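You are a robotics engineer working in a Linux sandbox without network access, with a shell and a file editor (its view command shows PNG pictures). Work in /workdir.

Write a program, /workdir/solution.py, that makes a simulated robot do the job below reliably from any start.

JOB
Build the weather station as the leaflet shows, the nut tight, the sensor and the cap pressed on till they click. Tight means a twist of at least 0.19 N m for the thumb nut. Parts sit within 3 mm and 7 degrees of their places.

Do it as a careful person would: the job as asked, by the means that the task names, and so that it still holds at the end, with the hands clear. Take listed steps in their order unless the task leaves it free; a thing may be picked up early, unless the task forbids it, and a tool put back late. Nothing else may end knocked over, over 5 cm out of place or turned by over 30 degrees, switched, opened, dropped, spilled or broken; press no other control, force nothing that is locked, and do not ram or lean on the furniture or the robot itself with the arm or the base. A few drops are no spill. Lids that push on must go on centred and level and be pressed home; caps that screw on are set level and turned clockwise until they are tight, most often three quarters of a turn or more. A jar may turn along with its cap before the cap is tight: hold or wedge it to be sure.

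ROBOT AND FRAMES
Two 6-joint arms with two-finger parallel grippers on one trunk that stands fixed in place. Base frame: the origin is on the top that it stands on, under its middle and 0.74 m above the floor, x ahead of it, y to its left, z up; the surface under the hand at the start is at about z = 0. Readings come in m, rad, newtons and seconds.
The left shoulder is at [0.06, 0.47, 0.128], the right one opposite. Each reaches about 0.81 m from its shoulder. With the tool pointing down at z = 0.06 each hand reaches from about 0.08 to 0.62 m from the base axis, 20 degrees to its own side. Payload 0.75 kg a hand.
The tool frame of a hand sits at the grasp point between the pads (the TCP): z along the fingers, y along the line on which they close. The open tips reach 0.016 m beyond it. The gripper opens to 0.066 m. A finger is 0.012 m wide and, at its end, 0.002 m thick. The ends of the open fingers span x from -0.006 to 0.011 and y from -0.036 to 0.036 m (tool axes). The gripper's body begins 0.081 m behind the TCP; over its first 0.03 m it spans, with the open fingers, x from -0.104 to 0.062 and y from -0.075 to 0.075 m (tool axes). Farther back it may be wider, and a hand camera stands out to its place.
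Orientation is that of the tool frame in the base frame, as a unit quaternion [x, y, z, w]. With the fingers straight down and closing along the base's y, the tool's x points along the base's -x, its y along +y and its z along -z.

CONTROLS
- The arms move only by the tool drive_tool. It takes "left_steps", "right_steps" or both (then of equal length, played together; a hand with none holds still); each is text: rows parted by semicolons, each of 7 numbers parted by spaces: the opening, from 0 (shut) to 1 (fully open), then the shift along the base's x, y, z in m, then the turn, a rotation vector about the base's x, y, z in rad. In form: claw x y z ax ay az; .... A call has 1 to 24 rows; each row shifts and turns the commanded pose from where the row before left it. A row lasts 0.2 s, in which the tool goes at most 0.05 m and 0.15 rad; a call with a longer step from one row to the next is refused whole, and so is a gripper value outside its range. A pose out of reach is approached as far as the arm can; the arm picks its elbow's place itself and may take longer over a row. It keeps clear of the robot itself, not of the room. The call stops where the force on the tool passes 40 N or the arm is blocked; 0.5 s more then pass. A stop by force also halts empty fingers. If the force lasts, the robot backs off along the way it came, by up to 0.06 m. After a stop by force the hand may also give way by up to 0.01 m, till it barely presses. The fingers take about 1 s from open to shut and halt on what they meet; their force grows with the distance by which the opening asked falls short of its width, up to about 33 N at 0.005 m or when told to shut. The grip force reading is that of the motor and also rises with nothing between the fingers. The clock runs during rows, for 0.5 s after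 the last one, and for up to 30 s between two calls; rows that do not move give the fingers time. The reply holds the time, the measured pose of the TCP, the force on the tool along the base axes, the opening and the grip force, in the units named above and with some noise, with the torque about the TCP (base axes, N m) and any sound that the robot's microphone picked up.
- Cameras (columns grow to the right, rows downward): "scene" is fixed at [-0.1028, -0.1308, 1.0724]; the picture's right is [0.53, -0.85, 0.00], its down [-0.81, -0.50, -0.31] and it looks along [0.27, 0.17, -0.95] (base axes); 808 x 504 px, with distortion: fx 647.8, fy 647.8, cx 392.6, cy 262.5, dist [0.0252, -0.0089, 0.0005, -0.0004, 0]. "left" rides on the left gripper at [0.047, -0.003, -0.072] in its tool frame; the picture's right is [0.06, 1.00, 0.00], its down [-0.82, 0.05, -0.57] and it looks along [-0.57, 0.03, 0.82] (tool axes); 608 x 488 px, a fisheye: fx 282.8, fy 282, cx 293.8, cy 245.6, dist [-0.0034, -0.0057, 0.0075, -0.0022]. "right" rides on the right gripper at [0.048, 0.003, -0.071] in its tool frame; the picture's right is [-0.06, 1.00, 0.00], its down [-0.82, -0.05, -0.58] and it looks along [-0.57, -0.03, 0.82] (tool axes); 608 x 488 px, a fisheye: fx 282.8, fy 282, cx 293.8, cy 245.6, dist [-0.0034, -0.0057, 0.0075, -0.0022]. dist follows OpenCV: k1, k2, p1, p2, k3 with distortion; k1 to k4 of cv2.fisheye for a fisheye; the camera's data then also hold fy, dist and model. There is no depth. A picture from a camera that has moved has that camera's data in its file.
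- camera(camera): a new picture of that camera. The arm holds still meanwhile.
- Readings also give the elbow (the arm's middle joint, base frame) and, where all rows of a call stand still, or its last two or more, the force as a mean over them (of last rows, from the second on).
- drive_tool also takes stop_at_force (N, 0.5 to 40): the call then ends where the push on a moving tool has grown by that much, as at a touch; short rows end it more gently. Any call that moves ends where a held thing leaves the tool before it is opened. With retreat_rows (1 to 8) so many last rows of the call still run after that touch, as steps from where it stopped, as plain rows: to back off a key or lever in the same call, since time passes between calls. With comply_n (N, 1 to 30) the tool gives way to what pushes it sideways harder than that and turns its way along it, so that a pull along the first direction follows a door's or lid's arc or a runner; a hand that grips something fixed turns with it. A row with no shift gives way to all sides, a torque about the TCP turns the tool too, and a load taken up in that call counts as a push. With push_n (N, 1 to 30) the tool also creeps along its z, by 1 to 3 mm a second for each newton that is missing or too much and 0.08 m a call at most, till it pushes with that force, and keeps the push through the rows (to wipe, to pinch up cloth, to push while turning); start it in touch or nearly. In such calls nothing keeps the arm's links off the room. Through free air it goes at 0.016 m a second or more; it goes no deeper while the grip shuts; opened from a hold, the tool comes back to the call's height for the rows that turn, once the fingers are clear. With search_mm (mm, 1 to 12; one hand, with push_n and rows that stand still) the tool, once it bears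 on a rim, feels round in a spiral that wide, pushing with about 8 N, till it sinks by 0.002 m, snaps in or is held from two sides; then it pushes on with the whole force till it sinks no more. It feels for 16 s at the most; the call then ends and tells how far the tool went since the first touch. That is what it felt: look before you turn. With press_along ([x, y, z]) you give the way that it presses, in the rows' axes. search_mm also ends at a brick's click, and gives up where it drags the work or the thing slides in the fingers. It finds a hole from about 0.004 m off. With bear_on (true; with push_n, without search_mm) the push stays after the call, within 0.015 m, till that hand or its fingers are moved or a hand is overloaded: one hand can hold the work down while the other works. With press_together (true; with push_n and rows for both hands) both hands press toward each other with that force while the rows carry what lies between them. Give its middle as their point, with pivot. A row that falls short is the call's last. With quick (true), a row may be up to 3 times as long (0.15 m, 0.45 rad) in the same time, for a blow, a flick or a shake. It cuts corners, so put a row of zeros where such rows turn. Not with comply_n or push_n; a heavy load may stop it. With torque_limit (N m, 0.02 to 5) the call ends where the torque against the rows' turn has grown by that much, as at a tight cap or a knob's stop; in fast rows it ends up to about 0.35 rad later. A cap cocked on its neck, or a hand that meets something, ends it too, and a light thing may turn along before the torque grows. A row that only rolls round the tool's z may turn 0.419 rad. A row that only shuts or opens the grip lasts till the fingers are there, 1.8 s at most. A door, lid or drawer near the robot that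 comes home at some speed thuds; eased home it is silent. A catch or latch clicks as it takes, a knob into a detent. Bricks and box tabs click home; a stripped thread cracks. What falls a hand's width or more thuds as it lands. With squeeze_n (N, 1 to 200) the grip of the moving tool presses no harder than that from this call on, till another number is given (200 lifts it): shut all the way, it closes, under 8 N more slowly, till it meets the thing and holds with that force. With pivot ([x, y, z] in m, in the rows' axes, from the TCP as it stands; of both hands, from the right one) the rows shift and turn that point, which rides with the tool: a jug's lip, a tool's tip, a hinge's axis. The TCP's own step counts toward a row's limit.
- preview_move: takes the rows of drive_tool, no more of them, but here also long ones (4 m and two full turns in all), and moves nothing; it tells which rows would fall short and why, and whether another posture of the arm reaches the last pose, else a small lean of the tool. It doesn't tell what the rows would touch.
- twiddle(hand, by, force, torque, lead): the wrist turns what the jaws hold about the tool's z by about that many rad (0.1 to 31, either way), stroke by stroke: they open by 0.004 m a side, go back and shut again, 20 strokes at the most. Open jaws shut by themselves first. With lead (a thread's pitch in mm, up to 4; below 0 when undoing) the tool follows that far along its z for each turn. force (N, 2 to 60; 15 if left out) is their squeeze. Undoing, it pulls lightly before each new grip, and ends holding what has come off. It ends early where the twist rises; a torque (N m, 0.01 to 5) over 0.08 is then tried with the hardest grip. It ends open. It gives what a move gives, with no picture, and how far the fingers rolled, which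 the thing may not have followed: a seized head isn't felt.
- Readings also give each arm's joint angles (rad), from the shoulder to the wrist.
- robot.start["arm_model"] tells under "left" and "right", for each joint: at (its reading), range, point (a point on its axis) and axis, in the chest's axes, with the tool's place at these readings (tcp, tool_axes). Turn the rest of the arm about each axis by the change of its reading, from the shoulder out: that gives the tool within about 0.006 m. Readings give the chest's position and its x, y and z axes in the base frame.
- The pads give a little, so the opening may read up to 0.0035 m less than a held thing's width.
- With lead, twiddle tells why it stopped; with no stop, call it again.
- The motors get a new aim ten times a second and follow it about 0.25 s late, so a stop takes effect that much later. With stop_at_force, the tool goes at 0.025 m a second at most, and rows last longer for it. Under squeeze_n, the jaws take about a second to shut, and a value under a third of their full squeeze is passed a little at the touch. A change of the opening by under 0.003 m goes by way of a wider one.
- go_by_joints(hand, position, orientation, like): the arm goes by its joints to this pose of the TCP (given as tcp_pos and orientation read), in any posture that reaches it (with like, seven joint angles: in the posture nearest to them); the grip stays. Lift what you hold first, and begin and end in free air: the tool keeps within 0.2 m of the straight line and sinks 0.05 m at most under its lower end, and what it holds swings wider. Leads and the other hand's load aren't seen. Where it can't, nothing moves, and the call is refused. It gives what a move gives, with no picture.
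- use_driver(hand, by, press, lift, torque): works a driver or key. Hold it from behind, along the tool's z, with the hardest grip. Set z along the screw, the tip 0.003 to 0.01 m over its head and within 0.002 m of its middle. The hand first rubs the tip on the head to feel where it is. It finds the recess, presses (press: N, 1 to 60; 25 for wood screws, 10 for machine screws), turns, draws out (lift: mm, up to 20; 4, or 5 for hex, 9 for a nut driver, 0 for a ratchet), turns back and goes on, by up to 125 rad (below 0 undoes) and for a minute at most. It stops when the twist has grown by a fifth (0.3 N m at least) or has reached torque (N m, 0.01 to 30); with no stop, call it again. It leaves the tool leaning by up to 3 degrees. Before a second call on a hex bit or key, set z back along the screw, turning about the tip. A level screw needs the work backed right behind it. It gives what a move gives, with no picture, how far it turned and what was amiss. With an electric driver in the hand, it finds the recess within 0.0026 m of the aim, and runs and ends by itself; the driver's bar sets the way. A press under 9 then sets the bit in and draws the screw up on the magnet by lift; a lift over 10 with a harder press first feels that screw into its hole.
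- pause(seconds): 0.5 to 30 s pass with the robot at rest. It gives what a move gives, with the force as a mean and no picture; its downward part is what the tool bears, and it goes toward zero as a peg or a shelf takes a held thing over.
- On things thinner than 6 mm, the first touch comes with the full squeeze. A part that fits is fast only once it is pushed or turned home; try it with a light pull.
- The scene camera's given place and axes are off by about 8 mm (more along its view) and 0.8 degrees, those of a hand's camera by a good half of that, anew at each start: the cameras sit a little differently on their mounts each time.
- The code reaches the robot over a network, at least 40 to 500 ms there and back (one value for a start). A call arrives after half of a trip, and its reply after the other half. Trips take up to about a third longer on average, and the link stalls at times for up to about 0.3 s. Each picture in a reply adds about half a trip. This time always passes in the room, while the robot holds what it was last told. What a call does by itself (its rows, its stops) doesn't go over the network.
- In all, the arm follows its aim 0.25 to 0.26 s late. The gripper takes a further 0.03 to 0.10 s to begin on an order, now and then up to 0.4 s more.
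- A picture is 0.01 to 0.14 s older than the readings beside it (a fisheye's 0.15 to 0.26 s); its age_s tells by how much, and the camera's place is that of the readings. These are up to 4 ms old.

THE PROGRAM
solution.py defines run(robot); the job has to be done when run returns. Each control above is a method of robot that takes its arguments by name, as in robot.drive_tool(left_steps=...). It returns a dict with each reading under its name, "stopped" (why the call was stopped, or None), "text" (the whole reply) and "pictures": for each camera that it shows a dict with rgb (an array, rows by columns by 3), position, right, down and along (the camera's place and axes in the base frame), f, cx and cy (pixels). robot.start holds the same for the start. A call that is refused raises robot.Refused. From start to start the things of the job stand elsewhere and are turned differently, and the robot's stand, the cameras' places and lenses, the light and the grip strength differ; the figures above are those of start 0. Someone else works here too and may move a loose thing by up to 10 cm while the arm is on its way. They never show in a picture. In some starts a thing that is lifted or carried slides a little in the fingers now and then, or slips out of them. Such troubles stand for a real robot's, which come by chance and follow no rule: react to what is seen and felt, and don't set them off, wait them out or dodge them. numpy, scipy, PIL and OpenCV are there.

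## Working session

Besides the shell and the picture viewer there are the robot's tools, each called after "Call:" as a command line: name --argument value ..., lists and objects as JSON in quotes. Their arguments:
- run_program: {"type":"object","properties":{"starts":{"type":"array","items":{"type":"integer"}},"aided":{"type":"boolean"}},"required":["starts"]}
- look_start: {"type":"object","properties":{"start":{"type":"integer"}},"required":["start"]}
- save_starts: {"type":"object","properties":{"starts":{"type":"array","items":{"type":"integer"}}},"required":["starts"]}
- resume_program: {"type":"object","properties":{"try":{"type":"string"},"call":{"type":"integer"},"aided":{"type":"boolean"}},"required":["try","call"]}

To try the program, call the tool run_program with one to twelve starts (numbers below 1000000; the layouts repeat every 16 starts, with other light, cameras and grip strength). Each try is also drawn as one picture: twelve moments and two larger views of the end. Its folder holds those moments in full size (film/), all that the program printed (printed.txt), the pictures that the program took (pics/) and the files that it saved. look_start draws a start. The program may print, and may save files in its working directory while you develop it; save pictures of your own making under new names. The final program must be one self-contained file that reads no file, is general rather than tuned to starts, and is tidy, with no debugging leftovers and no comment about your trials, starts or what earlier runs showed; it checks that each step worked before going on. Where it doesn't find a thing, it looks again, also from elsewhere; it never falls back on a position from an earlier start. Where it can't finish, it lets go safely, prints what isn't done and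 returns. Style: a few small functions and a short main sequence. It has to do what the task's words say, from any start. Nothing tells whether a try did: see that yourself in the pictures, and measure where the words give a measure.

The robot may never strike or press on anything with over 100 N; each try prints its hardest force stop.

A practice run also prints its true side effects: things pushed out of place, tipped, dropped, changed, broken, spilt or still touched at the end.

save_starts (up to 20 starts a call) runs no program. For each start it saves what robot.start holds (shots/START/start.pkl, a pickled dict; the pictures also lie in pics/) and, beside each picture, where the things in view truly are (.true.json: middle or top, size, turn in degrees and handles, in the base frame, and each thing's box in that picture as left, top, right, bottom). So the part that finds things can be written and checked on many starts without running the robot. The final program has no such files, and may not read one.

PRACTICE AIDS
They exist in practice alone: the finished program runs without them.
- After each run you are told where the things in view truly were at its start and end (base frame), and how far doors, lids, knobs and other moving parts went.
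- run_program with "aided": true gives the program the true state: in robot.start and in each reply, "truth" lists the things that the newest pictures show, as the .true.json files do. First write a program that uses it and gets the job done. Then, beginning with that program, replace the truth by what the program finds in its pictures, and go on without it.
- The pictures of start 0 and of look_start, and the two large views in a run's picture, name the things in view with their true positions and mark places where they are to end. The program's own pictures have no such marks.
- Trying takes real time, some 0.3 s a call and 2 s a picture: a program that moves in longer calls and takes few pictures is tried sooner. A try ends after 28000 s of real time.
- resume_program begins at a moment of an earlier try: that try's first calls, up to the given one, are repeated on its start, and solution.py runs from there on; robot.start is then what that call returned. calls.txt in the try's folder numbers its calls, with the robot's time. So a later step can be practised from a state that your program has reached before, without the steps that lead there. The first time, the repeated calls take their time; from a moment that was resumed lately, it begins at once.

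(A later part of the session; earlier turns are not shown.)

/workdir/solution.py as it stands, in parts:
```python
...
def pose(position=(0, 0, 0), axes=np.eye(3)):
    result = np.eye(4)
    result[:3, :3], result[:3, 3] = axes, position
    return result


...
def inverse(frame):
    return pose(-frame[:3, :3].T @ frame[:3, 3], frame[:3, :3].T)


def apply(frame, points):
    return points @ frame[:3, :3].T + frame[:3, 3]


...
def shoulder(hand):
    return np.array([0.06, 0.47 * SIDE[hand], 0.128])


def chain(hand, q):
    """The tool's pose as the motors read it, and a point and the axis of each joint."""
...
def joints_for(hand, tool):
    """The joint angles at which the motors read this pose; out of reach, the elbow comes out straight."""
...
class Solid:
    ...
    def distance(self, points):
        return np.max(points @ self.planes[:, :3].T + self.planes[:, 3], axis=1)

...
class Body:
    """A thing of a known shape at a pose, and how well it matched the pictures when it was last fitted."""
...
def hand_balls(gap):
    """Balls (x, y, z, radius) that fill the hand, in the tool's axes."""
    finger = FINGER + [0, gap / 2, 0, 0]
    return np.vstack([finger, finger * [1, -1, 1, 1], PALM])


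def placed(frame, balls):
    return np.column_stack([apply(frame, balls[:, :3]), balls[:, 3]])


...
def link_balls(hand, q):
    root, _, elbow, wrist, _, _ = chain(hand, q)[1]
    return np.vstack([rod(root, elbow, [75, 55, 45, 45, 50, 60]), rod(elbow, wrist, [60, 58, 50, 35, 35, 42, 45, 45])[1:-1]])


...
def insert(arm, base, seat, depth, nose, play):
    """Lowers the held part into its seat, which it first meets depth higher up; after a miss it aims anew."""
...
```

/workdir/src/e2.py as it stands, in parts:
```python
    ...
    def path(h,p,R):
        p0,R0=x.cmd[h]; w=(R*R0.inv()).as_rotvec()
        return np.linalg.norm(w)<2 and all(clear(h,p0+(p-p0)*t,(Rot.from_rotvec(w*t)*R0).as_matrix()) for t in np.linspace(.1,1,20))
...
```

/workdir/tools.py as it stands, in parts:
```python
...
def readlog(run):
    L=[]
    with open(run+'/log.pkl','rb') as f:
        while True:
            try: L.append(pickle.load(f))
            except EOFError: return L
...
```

```bash
cd /workdir && grep -E "^(49[4-9]|5[0-9][0-9]|60[0-9]) " runs/027_start17/dev.txt | grep -v settle | sed 's/  */ /g' | cut -c1-200 | head -80; grep -E "lower" runs/013_start17/dev.txt | sed 's/  */ /g' | head -24
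```

```text
494 SAVE nut t=869 cpu=32
494 plan bearing right 0.00 15.00 [ 1.12 0.14 2.12 -0.27 0.67 1.37] [ 1.25 0.57 1.01 -0.14 1.31 0.68]
499 fit take bearing 0.80/483 d[ 0.8 -0.6 -0.5 -2.6 -0.3 -0.4]
502 gap 20.90 21.60
505 watch 0.68 False
508 fit observe bearing 0.94/408 d[ 0.1 0.3 0.1 -1.7 -0.7 0.5] foot 0.79/1639 d[-0.8 0.1 -0.1 0.2 0.4 0.5] rel [ -1.4 1.2 194. ] [-1.7 -1.6] 120
511 fit observe bearing 0.95/377 d[-0.2 -0.1 0.3 -0.2 -0. 0.5] foot 0.78/1693 d[0.1 0.4 0.2 0.1 0.1 0.1] rel [ -2. -0.1 176.8] [-0.5 -0.3] 120
514 lower 166.00 [-0.26 -0.69 -0.81] [-2. -7.1 -4.1]
515 lower 151.50 [-0.22 -1.17 -2.67] [-1.7 -3.8 -3.2]
516 lower 137.00 [-0.15 -0.77 1.29] [-1.3 -1.1 -0.7]
518 fit observe bearing 0.90/327 d[ 0.3 0.3 -0.5 0.4 0.4 0.4] foot 0.75/1665 d[ 0.3 -0. -0.3 0. -0. -0.1] rel [ -0.1 0.2 138. ] [0.6 0.2] 120
522 fit run bearing 0.90/322 d[-0.4 -0.4 -0.1 -0.9 -0.4 -0.2] foot 0.78/1497 d[-0.2 -0.4 -0.2 -0.1 -0. 0.2] rel [ 0.1 0. 138.1] [-0.2 -0.1] 120
523 foot [274. 44. 86.] (-164.0, 0) bearing [274. 45. 141.] (-55.0, 0)
524 SAVE bearing t=922 cpu=42
524 plan hub right 0.00 20.00 [ 0.87 -0.19 2.53 0.28 0.63 -1.81] [ 1.29 0.55 1.02 -0.25 1.31 0.98]
529 fit take hub 0.92/1085 d[ 0.2 -1. -0.2 -0. -0.5 -0.2]
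532 gap 50.80 52
534 watch 0.42 True
536 fit observe hub 0.86/999 d[-1.8 -0.3 -0.7 -0.2 0.6 -0.2] foot 0.80/1438 d[-0.3 -0. 0.3 -0.1 -0. 0.6] rel [ 2.3 -5.8 192.9] [-0.9 0.7] 59
539 fit observe hub 0.90/998 d[-0. 0. -0. 0. 0.1 0. ] foot 0.81/1464 d[ 0.1 -0.2 0.7 -0. 0.1 0.2] rel [ 0.8 1.4 178.2] [-0.5 0.2] 59
547 lower 166.00 [ 0.47 0.07 -2.16] [ 5.3 19.9 4.6]
548 lower 153.00 [ 0.66 -0.85 0.57] [-1.3 -5.2 -6. ]
549 lower 140.00 [0.46 0.06 3.12] [ 3.9 12.1 4.6]
551 fit observe hub 0.94/979 d[-0.1 -0. 0.1 -0. -0. -0.1] foot 0.76/1308 d[ 0.4 0.1 -0.6 -0.1 -0.1 0.2] rel [ 0.4 -0.2 144.1] [0.2 0. ] 59
555 fit run hub 0.94/840 d[ 0. -0.2 -3.2 0.1 0.2 -0.1] foot 0.75/1204 d[-0.1 0.1 0. 0. 0.1 -0.5] rel [ 0.7 -0.3 140.8] [0.2 0.2] 59
556 foot [274. 44. 86.] (-164.0, 0) hub [274. 44. 151.] (95.0, 0)
557 SAVE hub t=977 cpu=53
557 plan cap left 0.00 15.00 [-1.2 0.12 2.18 0.32 0.77 -1.57] [-1.06 0.23 1.43 -0.13 1.22 0.34]
561 fit take cap 1.00/233 d[ 0.3 -0.7 0.3 0.4 -1.1 -0. ]
565 gap 12.40 13.40
568 watch 0.50 False
572 fit observe cap 0.81/214 d[ 0.3 0. -0.1 2.1 2.3 0.2] foot 0.81/2398 d[-0.3 -0.4 -0.6 0.1 -0. -0.1] rel [ 1.1 1.3 191.4] [2.6 2.6] 1
575 fit observe cap 0.79/214 d[-0.1 -0.1 0. -0.2 0.6 0.3] foot 0.80/2437 d[ 0.2 -0.1 0.4 -0. 0. -0.1] rel [ -0.9 -0.3 179.5] [0. 1.1] 1
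577 lower 166.00 [-0.03 -0.98 2.46] [-4.1 7. -6.5]
579 fit observe cap 0.79/213 d[ 0. 0.2 -0.1 2.5 0.5 0.3] foot 0.82/2381 d[-0.3 -0. 0.3 -0.2 -0.1 -0. ] rel [ -0.1 -0.8 167.7] [2.8 0.6] 2
580 TEXT drive_tool {} heard: snap
581 press 1024.40 [ 1.32 -1.37 181.33] [ 3.09 -15.9 ] 0.32 12.40 [ 1.2 -2.9 6.7] 0.00 snap foot [274. 46. 86.] (-164.0, 1) cap [273. 48. 176.] (172.0, 2)
583 press 1026.20 [ 1.37 -1.29 179.84] [ 2.98 -15.67] 0.32 12.40 [ 3. -6.6 19.9] 0.00 snap foot [274. 46. 86.] (-164.0, 1) cap [273. 47. 176.] (172.0, 2)
588 fit run cap 0.92/224 d[ 4.2 -2.7 -0.8 -2.6 -0.8 -0.2] foot 0.81/2211 d[ 4.4 -0.7 -0.3 0.3 0.1 -0.2] rel [ 0.4 -0.5 164.3] [0.4 0.1] 2
589 foot [279. 44. 86.] (-164.0, 0) cap [279. 44. 176.] (171.0, 0)
590 SAVE cap t=1036 cpu=65
596 touch 1044.70 [ 4.14 0.19 195.17] [ 3.12 -15.88] 0.33 0.00 [-0.2 -1.2 -0.4] -0.02
598 press 1046.20 [ 3.86 0.22 194.99] [ 3.08 -15.57] 0.33 0.00 [-3. 3.9 3.9] 0.01 snap foot [279. 44. 86.] (-164.0, 0) cap [279. 44. 176.] (171.0, 0)
601 fit run cap 0.91/219 d[ 0.1 0.2 -0.1 0.8 -1.1 -0.9] foot 0.81/2211 d[-0.1 0. -0.2 -0.1 -0. -0.3] rel [ 0.4 -0.3 164.3] [ 1.1 -1.1] 1
602 SAVE pressed t=1052 cpu=67
128 lower 166.00 [-0.44 -0.44 0.23] [ 1.3 -2.4 -0.6]
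129 lower 152.47 [ 0.27 -1.51 0.23] [ 4.7 -4.1 1.5]
130 lower 138.93 [-1.15 -0.6 -2.53] [-5.2 3.6 -4.8]
131 lower 125.40 [-0.36 -0.77 2.05] [ 2.7 -3.4 0.2]
132 lower 111.87 [-0.55 -0.57 2.06] [-8.7 6.9 -4.4]
133 lower 98.33 [-0.12 -1. 1.78] [ 7. -6.7 0.8]
134 lower 84.80 [-0.12 -1.29 1.49] [ 0. 0.6 -1.7]
135 lower 71.27 [ 0.35 -1.15 0.8 ] [ 4.5 -4. 0.4]
136 lower 57.73 [-0.39 -1.33 -0.36] [ 4.7 -5.5 -1.7]
137 lower 44.20 [ 0.3 -1.19 1.61] [ 1.6 -1.3 -0.5]
162 lower 166.00 [0.37 0.16 0.93] [ 2.2 -5.3 1.5]
163 lower 150.89 [0.64 0.03 1.04] [ 3.3 -7.6 2.3]
164 lower 135.77 [0.72 0.33 1.02] [-1.3 3. -2.7]
165 lower 120.66 [0.11 0.28 1.3 ] [-1.9 5.9 -3.8]
166 lower 105.54 [ 0.54 -0.19 0.96] [ 1.6 -6.2 1.1]
167 lower 90.43 [ 0.07 -0.24 0.25] [ 0.4 1.5 -2.9]
168 lower 75.31 [0.12 0.08 0.53] [-0.6 2.9 -3.7]
169 lower 60.20 [ 0.75 -0.49 -0.4 ] [ 1.4 -6. 0. ]
199 lower 166.00 [ 0.54 -0.09 -2.01] [-4. 5.5 -5.1]
200 lower 151.03 [ 0.39 0.43 -1.97] [-3. 3.5 -3.4]
201 lower 136.07 [ 0.04 0.67 -0.05] [-1.2 1.1 -1.7]
202 lower 121.10 [-0.54 0.22 0.31] [-0.8 -1.8 -2.1]
203 lower 106.13 [-0.45 0.02 1.05] [ 2.7 -2.9 0. ]
204 lower 91.17 [-0.64 0.07 0.09] [ 6.7 -6.9 1.5]
```

```bash
cd /workdir && grep -E "roll|TEXT" runs/027_start17/dev.txt | sed 's/  */ /g' | cut -c1-230 | head -40; cat runs/027_start17/printed.txt | tail -20; ls runs/027_start17 | head -20
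```

```text
319 roll 602.10 [ 0.54 -1.57 139.6 ] [0.06 0.27] 2.80 24.60 [ 7.4 -14.2 9.7] 0.08 foot [306. 21. 86.] (-90.0, 0) nut [306. 21. 137.] (61.0, 0)
331 roll 621.90 [ 2.18 -6.59 137.13] [0.36 0.39] 2.81 24.60 [ 4.5 -13.3 11. ] 0.00 foot [300. 21. 87.] (-105.0, 2) nut [300. 19. 137.] (99.0, 2)
342 roll 640.40 [ 0.97 -5.37 137.31] [0.56 0.55] 2.81 24.80 [ 4.2 -12.2 10.8] 0.08 foot [294. 24. 87.] (-123.0, 2) nut [294. 23. 136.] (140.0, 2)
353 roll 659.40 [ 0.39 -4.26 135.41] [0. 0.41] 2.82 25.10 [ 0.8 -0.5 5.2] 0.03 foot [289. 28. 87.] (-133.0, 1) nut [290. 27. 135.] (178.0, 1)
365 roll 679.70 [ -1.56 -3.1 135.76] [0.2 1.44] 2.80 25.10 [-3.8 6.1 -0.1] 0.04 foot [286. 32. 88.] (-151.0, 3) nut [287. 30. 135.] (-143.0, 3)
377 roll 701.60 [ -1.92 -0.5 134.66] [-0.06 0.56] 2.81 24.60 [ 4.8 -7.9 12.5] 0.07 foot [283. 39. 87.] (-164.0, 2) nut [284. 38. 133.] (-106.0, 2)
389 roll 720.70 [ -1.82 3.24 128.4 ] [-0.24 -0.21] -1.70 24.60 [-2. 5.4 17.4] 0.10 foot [280. 42. 86.] (-165.0, 1) nut [280. 43. 132.] (-162.0, 1)
402 roll 739.10 [ -1.08 2.93 128.64] [-0.28 0.36] -1.71 24.60 [-3. 6.5 18.3] 0.13 foot [279. 41. 86.] (-165.0, 1) nut [279. 42. 132.] (131.0, 1)
415 roll 757.50 [ 0.17 3.13 128.3 ] [-0.24 0.25] -1.72 24.60 [-2.9 6.1 15.9] 0.11 foot [278. 41. 86.] (-165.0, 0) nut [278. 42. 131.] (64.0, 0)
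430 roll 778.20 [ -0.26 2.21 128.37] [ 0.44 -0.03] -1.72 24.60 [ 1.4 -2.6 21.9] 0.10 foot [277. 42. 86.] (-165.0, 0) nut [277. 42. 131.] (-4.0, 0)
442 roll 794.50 [ 0.72 2.53 128.29] [-0.38 0.69] -1.70 24.80 [ 0.5 -1.4 21.9] 0.12 foot [276. 42. 86.] (-165.0, 0) nut [276. 42. 131.] (-71.0, 0)
453 roll 810.70 [ -0.08 2.39 128.36] [0.26 0.16] -1.72 24.60 [ 0.8 -0.1 21.2] 0.14 foot [275. 44. 86.] (-165.0, 0) nut [275. 44. 131.] (-133.0, 0)
464 roll 826.60 [ -0.9 2.03 128.36] [-0.72 0.23] -1.72 25.10 [-0.7 2.9 21.3] 0.18 foot [275. 44. 86.] (-165.0, 0) nut [275. 44. 130.] (165.0, 0)
475 TEXT drive_tool {'torque_limit': 0.3} stopped in row 7 (left hand): the torque grew by the amount asked; the commanded pose is now the measured one
476 roll 843.60 [ -1.68 2.38 128.3 ] [-0.11 0.37] -2.08 24.80 [-3.4 5.3 0.2] -0.14 foot [274. 45. 86.] (-164.0, 0) nut [274. 45. 130.] (130.0, 0)
490 roll 861.50 [ -0.57 1.23 128.05] [0.26 0.69] -2.49 25.10 [-2.8 7.8 19.4] 0.29 foot [274. 44. 86.] (-164.0, 0) nut [274. 44. 130.] (127.0, 0)
580 TEXT drive_tool {} heard: snap
calls.txt
dev.txt
film
film.png
fits
fits.pkl
log.pkl
pics
printed.txt
solution.py
state_bearing.pkl
state_cap.pkl
state_hub.pkl
state_nut.pkl
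state_pressed.pkl
```

```bash
cd /workdir && grep -l "robot's body" runs/*/dev.txt; grep -B6 -A3 "robot's body" runs/013_start*/dev.txt | grep -v "stops so far: 1, the hardest at 40 N$" | sed 's/  */ /g' | cut -c1-420 | head -30; cat runs/013_start19/printed.txt runs/013_start26/printed.txt; grep -E "plan|TROUBLE" runs/013_start{19,26}/dev.txt | sed 's/  */ /g' | cut -c1-200; cat tools.py | head -60
```

```text
runs/013_start19/dev.txt
runs/013_start19/dev.txt-130 fit check_seated louvre 0.97/838 d[ 0.3 0.4 0.2 0.3 -0.1 0.4] foot 0.80/1638 d[ 0. 0.2 0.1 0.1 -0.1 0.6] rel [ 0.3 -0.4 44.3] [-0.2 -0.1] 112
runs/013_start19/dev.txt-130 seated louvre [-0.45 -0.15 0.09] 0.25
runs/013_start19/dev.txt-131 SAVE 2 t=293 cpu=32
runs/013_start19/dev.txt-131 plan louvre left 0.54 35.00 [-2.12 -0.16 2.69 0.63 0.95 -2.34] [-1.16 0.57 1.35 -0.69 1.4 1.98]
runs/013_start19/dev.txt-134 fit take louvre 0.98/661 d[ 0.5 -0.2 0.1 -1.1 -1.7 1.4]
runs/013_start19/dev.txt-136 settle [ 31.45 -7.14 -39.88] [-11.95 -4.27 8.75]
runs/013_start19/dev.txt-137 used (1, 1, 1) [ 18.6 64.23 154.64 187.41 -236.74 -365.47] [ 19.11 61.79 155.44 187.1 -238.45 -362.72]
runs/013_start19/dev.txt-138 gap 0.00 56
0 the left arm was stopped: stopped in row 1 (left hand): the force on the tool passed its limit at 40 N (the readings are from after the stop); the commanded pose is now the measured one
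2 the fingers missed the louvre
0 the sensor does not sit in its place
1 the left arm was stopped: stopped in row 3 (left hand): the force on the tool passed its limit at 44 N (the readings are from after the stop); the commanded pose is now the measured one
runs/013_start19/dev.txt:64 plan sensor left 0.19 50.00 [-0.78 0.42 2.01 -1.28 0.95 2.26] [-1.07 0.81 1.16 -0.83 1.64 2.22]
runs/013_start19/dev.txt:93 TROUBLE the left arm was stopped: stopped in row 1 (left hand): the force on the tool passed its limit at 40 N (the readings are from after the stop); the commanded pose is
runs/013_start19/dev.txt:93 plan louvre left 0.43 35.00 [-2.03 0.33 2. 0.38 1.27 -2.49] [-1.16 0.45 1.61 -0.77 1.09 1.81]
runs/013_start19/dev.txt:131 plan louvre left 0.54 35.00 [-2.12 -0.16 2.69 0.63 0.95 -2.34] [-1.16 0.57 1.35 -0.69 1.4 1.98]
runs/013_start19/dev.txt:138 TROUBLE the fingers missed the louvre
runs/013_start26/dev.txt:64 plan sensor right 0.23 50.00 [ 1.2 0.59 1.71 -1.36 0.68 2. ] [ 0.89 0.78 1.22 0.89 1.45 -2.01]
runs/013_start26/dev.txt:98 TROUBLE the sensor does not sit in its place
runs/013_start26/dev.txt:98 plan louvre left 0.69 35.00 [-1.41 -0.07 2.62 0.77 0.93 -2.46] [-1. 0.5 1.55 -0.61 1.15 1.84]
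runs/013_start26/dev.txt:111 TROUBLE the left arm was stopped: stopped in row 3 (left hand): the force on the tool passed its limit at 44 N (the readings are from after the stop); the commanded pose i
import json, numpy as np, cv2
from PIL import Image
np.set_printoptions(precision=4,suppress=True,linewidth=200)
def load(path):
    d=json.load(open(path[:-4]+'.json')); d={k:(np.array(v) if isinstance(v,list) else v) for k,v in d.items()}
    d['rgb']=np.array(Image.open(path).convert('RGB')); return d
def proj(c,P):
    P=np.asarray(P,float); q=(P-c['position'])@np.stack([c['right'],c['down'],c['along']],1)
    k=c['dist']
    if c['model']=='fisheye':
        r=np.hypot(q[...,0],q[...,1]); t=np.arctan2(r,q[...,2]); s=t*(1+k[0]*t**2+k[1]*t**4+k[2]*t**6+k[3]*t**8)/np.maximum(r,1e-12)
        x,y=q[...,0]*s,q[...,1]*s
    else:
        a,b=q[...,0]/q[...,2],q[...,1]/q[...,2]; r2=a*a+b*b; s=1+k[0]*r2+k[1]*r2**2+k[4]*r2**3
        x=a*s+2*k[2]*a*b+k[3]*(r2+2*a*a); y=b*s+k[2]*(r2+2*b*b)+2*k[3]*a*b
    return np.stack([c['f']*x+c['cx'],c['fy']*y+c['cy']],-1)
def plane(c,o,u,v,w,h,res):
    a,b=np.meshgrid((np.arange(w)-w/2)*res,(np.arange(h)-h/2)*res)
    P=np.array(o)+a[...,None]*np.array(u)+b[...,None]*np.array(v)
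    m=proj(c,P).astype(np.float32); return cv2.remap(c['rgb'],m[...,0],m[...,1],cv2.INTER_CUBIC)
def sheet(ims,cols,path):
    h=max(i.shape[0] for i in ims); w=max(i.shape[1] for i in ims); rows=-(-len(ims)//cols)
    W=np.zeros((rows*h,cols*w,3),np.uint8)
    for n,i in enumerate(ims): W[n//cols*h:n//cols*h+i.shape[0],n%cols*w:n%cols*w+i.shape[1]]=i if i.ndim==3 else i[...,None]
    Image.fromarray(W).save(path)
import pickle, glob
from scipy.spatial.transform import Rotation as Rot
def readlog(run):
    L=[]
    with open(run+'/log.pkl','rb') as f:
        while True:
            try: L.append(pickle.load(f))
            except EOFError: return L
def shots(run):
    L=readlog(run); fs=[f for f in sorted(glob.glob(run+'/pics/*.png'),key=lambda f:int(f.split('/')[-1].split('_')[0])) if not f.split('/')[-1].startswith('000_')]
    C=[l for l in L if l[1]=='camera']; fs=fs[len(fs)-len(C):]
    def last(n):
        while 'left_tcp_pos' not in L[n][3]: n-=1
        return L[n][3]
    return [(l[2]['camera'],f,last(l[0]),l[0]) for l,f in zip(C,fs)]
def plot(x,groups,path='v/a.png',w=1100,h=200):
    ims=[]
    for Y in groups:
        Y=np.asarray(Y,float).reshape(len(x),-1); im=np.full((h,w,3),255,np.uint8); lo,hi=np.nanmin(Y),np.nanmax(Y)+1e-9; fy=lambda y:(h-6-(y-lo)/(hi-lo)*(h-12)); X=(np.array(x)-min(x))/(max(x)-min(x))*(w-50)+45
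        cv2.line(im,(0,int(fy(0))),(w,int(fy(0))),(200,200,200)); cv2.line(im,(0,0),(w,0),(0,0,0))
        for y,c in zip(Y.T,[(220,0,0),(0,150,0),(0,0,230),(0,0,0),(200,0,200),(0,180,180)]):
            P=np.int32(np.c_[X,fy(y)]); cv2.polylines(im,[P],False,c,1,cv2.LINE_AA)
            for p in P: cv2.circle(im,tuple(p.tolist()),2,c,-1)
        cv2.putText(im,'%.2f'%hi,(2,14),0,.4,(0,0,0)); cv2.putText(im,'%.2f'%lo,(2,h-4),0,.4,(0,0,0)); ims.append(im)
    sheet(ims,1,path)
```

```bash
cd /workdir && grep -h "robot's body" runs/013_start19/dev.txt | cut -c1-500 | head -3; cat > /tmp/a.py <<'E'
import sys; sys.path.insert(0,'/workdir')
from tools import *
exec(open('/workdir/solution.py').read())
L=readlog('/workdir/runs/013_start19')
stand=Body('stand',pose(shoulder('left')*[1,1,0]))
for n in range(132,139):
    d=L[n][3]
    if 'left_tcp_pos' in d:
        T=pose(d['left_tcp_pos'],Rot.from_quat(d['left_orientation']).as_matrix()); q=joints_for('left',T); B=placed(T,hand_balls(.066))
        g=np.min([s.distance(apply(inverse(stand.pose),B[:,:3])) for s in stand.shape],axis=0)-B[:,3]; k=g.argmin()
        lk=link_balls('left',q)[:8]; D=cdist(B[:,:3],lk[:,:3])-B[:,3:]-lk[:,3]
        print(n,T[:3,3],q,g[k]*1e3,hand_balls(.066)[k]*1e3,(B[k,:3]-stand.pose[:3,3])*1e3,D.min()*1e3,np.unravel_index(D.argmin(),D.shape))
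q=np.array([-2.12,-0.16,2.69,0.63,0.95,-2.34]);T=chain('left',q)[0];B=placed(T,hand_balls(.066))
g=np.min([s.distance(apply(inverse(stand.pose),B[:,:3])) for s in stand.shape],axis=0)-B[:,3]; print(T[:3,3],g.min()*1e3)
E
python /tmp/a.py
```

```text
133 TEXT drive_tool {} left hand out of reach, approached as far as the arm can: row 8 (row 8: the arm would meet the robot's body; short by 0.006 m and 0.122 rad) / stops so far: 1, the hardest at 40 N
135 TEXT drive_tool {} left hand out of reach, approached as far as the arm can: row 1 (row 1: the arm would meet the robot's body; short by 0.005 m and 0.017 rad) / stops so far: 1, the hardest at 40 N
136 TEXT drive_tool {} left hand out of reach, approached as far as the arm can: row 10 (row 10: the arm would meet the robot's body; short by 0.006 m and 0.017 rad) / stops so far: 1, the hardest at 40 N
132 [-0.01  0.28  0.07] [-1.99 -0.16  2.34  0.06  1.25 -0.97] 59.60428801199032 [ 6.5 34.8 13.   2.4] [ -44.16 -164.43   68.31] 82.90252342047162 (np.int64(9), np.int64(0))
133 [0.03 0.3  0.06] [-2.2  -0.26  2.55  0.42  1.19 -2.05] 36.28286223427553 [ 6.5 34.8 13.   2.4] [ -15.2  -130.46   50.68] 23.153060934559196 (np.int64(37), np.int64(0))
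135 [0.03 0.3  0.06] [-2.2  -0.26  2.56  0.42  1.19 -2.05] 36.08286223427554 [ 6.5 34.8 13.   2.4] [ -15.1  -130.36   50.48] 22.992871379935067 (np.int64(37), np.int64(0))
136 [0.03 0.3  0.06] [-2.17 -0.26  2.55  0.4   1.17 -1.95] 34.98343495680795 [ 6.5 34.8 13.   2.4] [ -14.12 -131.06   49.38] 24.510260538356796 (np.int64(37), np.int64(0))
137 [0.03 0.3  0.06] [-2.17 -0.25  2.55  0.4   1.18 -1.96] 34.95210261724384 [ 6.5 34.8 13.   2.4] [ -14.08 -130.93   49.35] 24.634022688912836 (np.int64(37), np.int64(0))
138 [0.03 0.3  0.05] [-2.17 -0.25  2.55  0.4   1.17 -1.95] 33.63715732711651 [ 6.5 34.8 13.   2.4] [ -13.23 -130.53   48.04] 23.909419373295396 (np.int64(37), np.int64(0))
[0.07 0.3  0.02] 12.313875387988121
```

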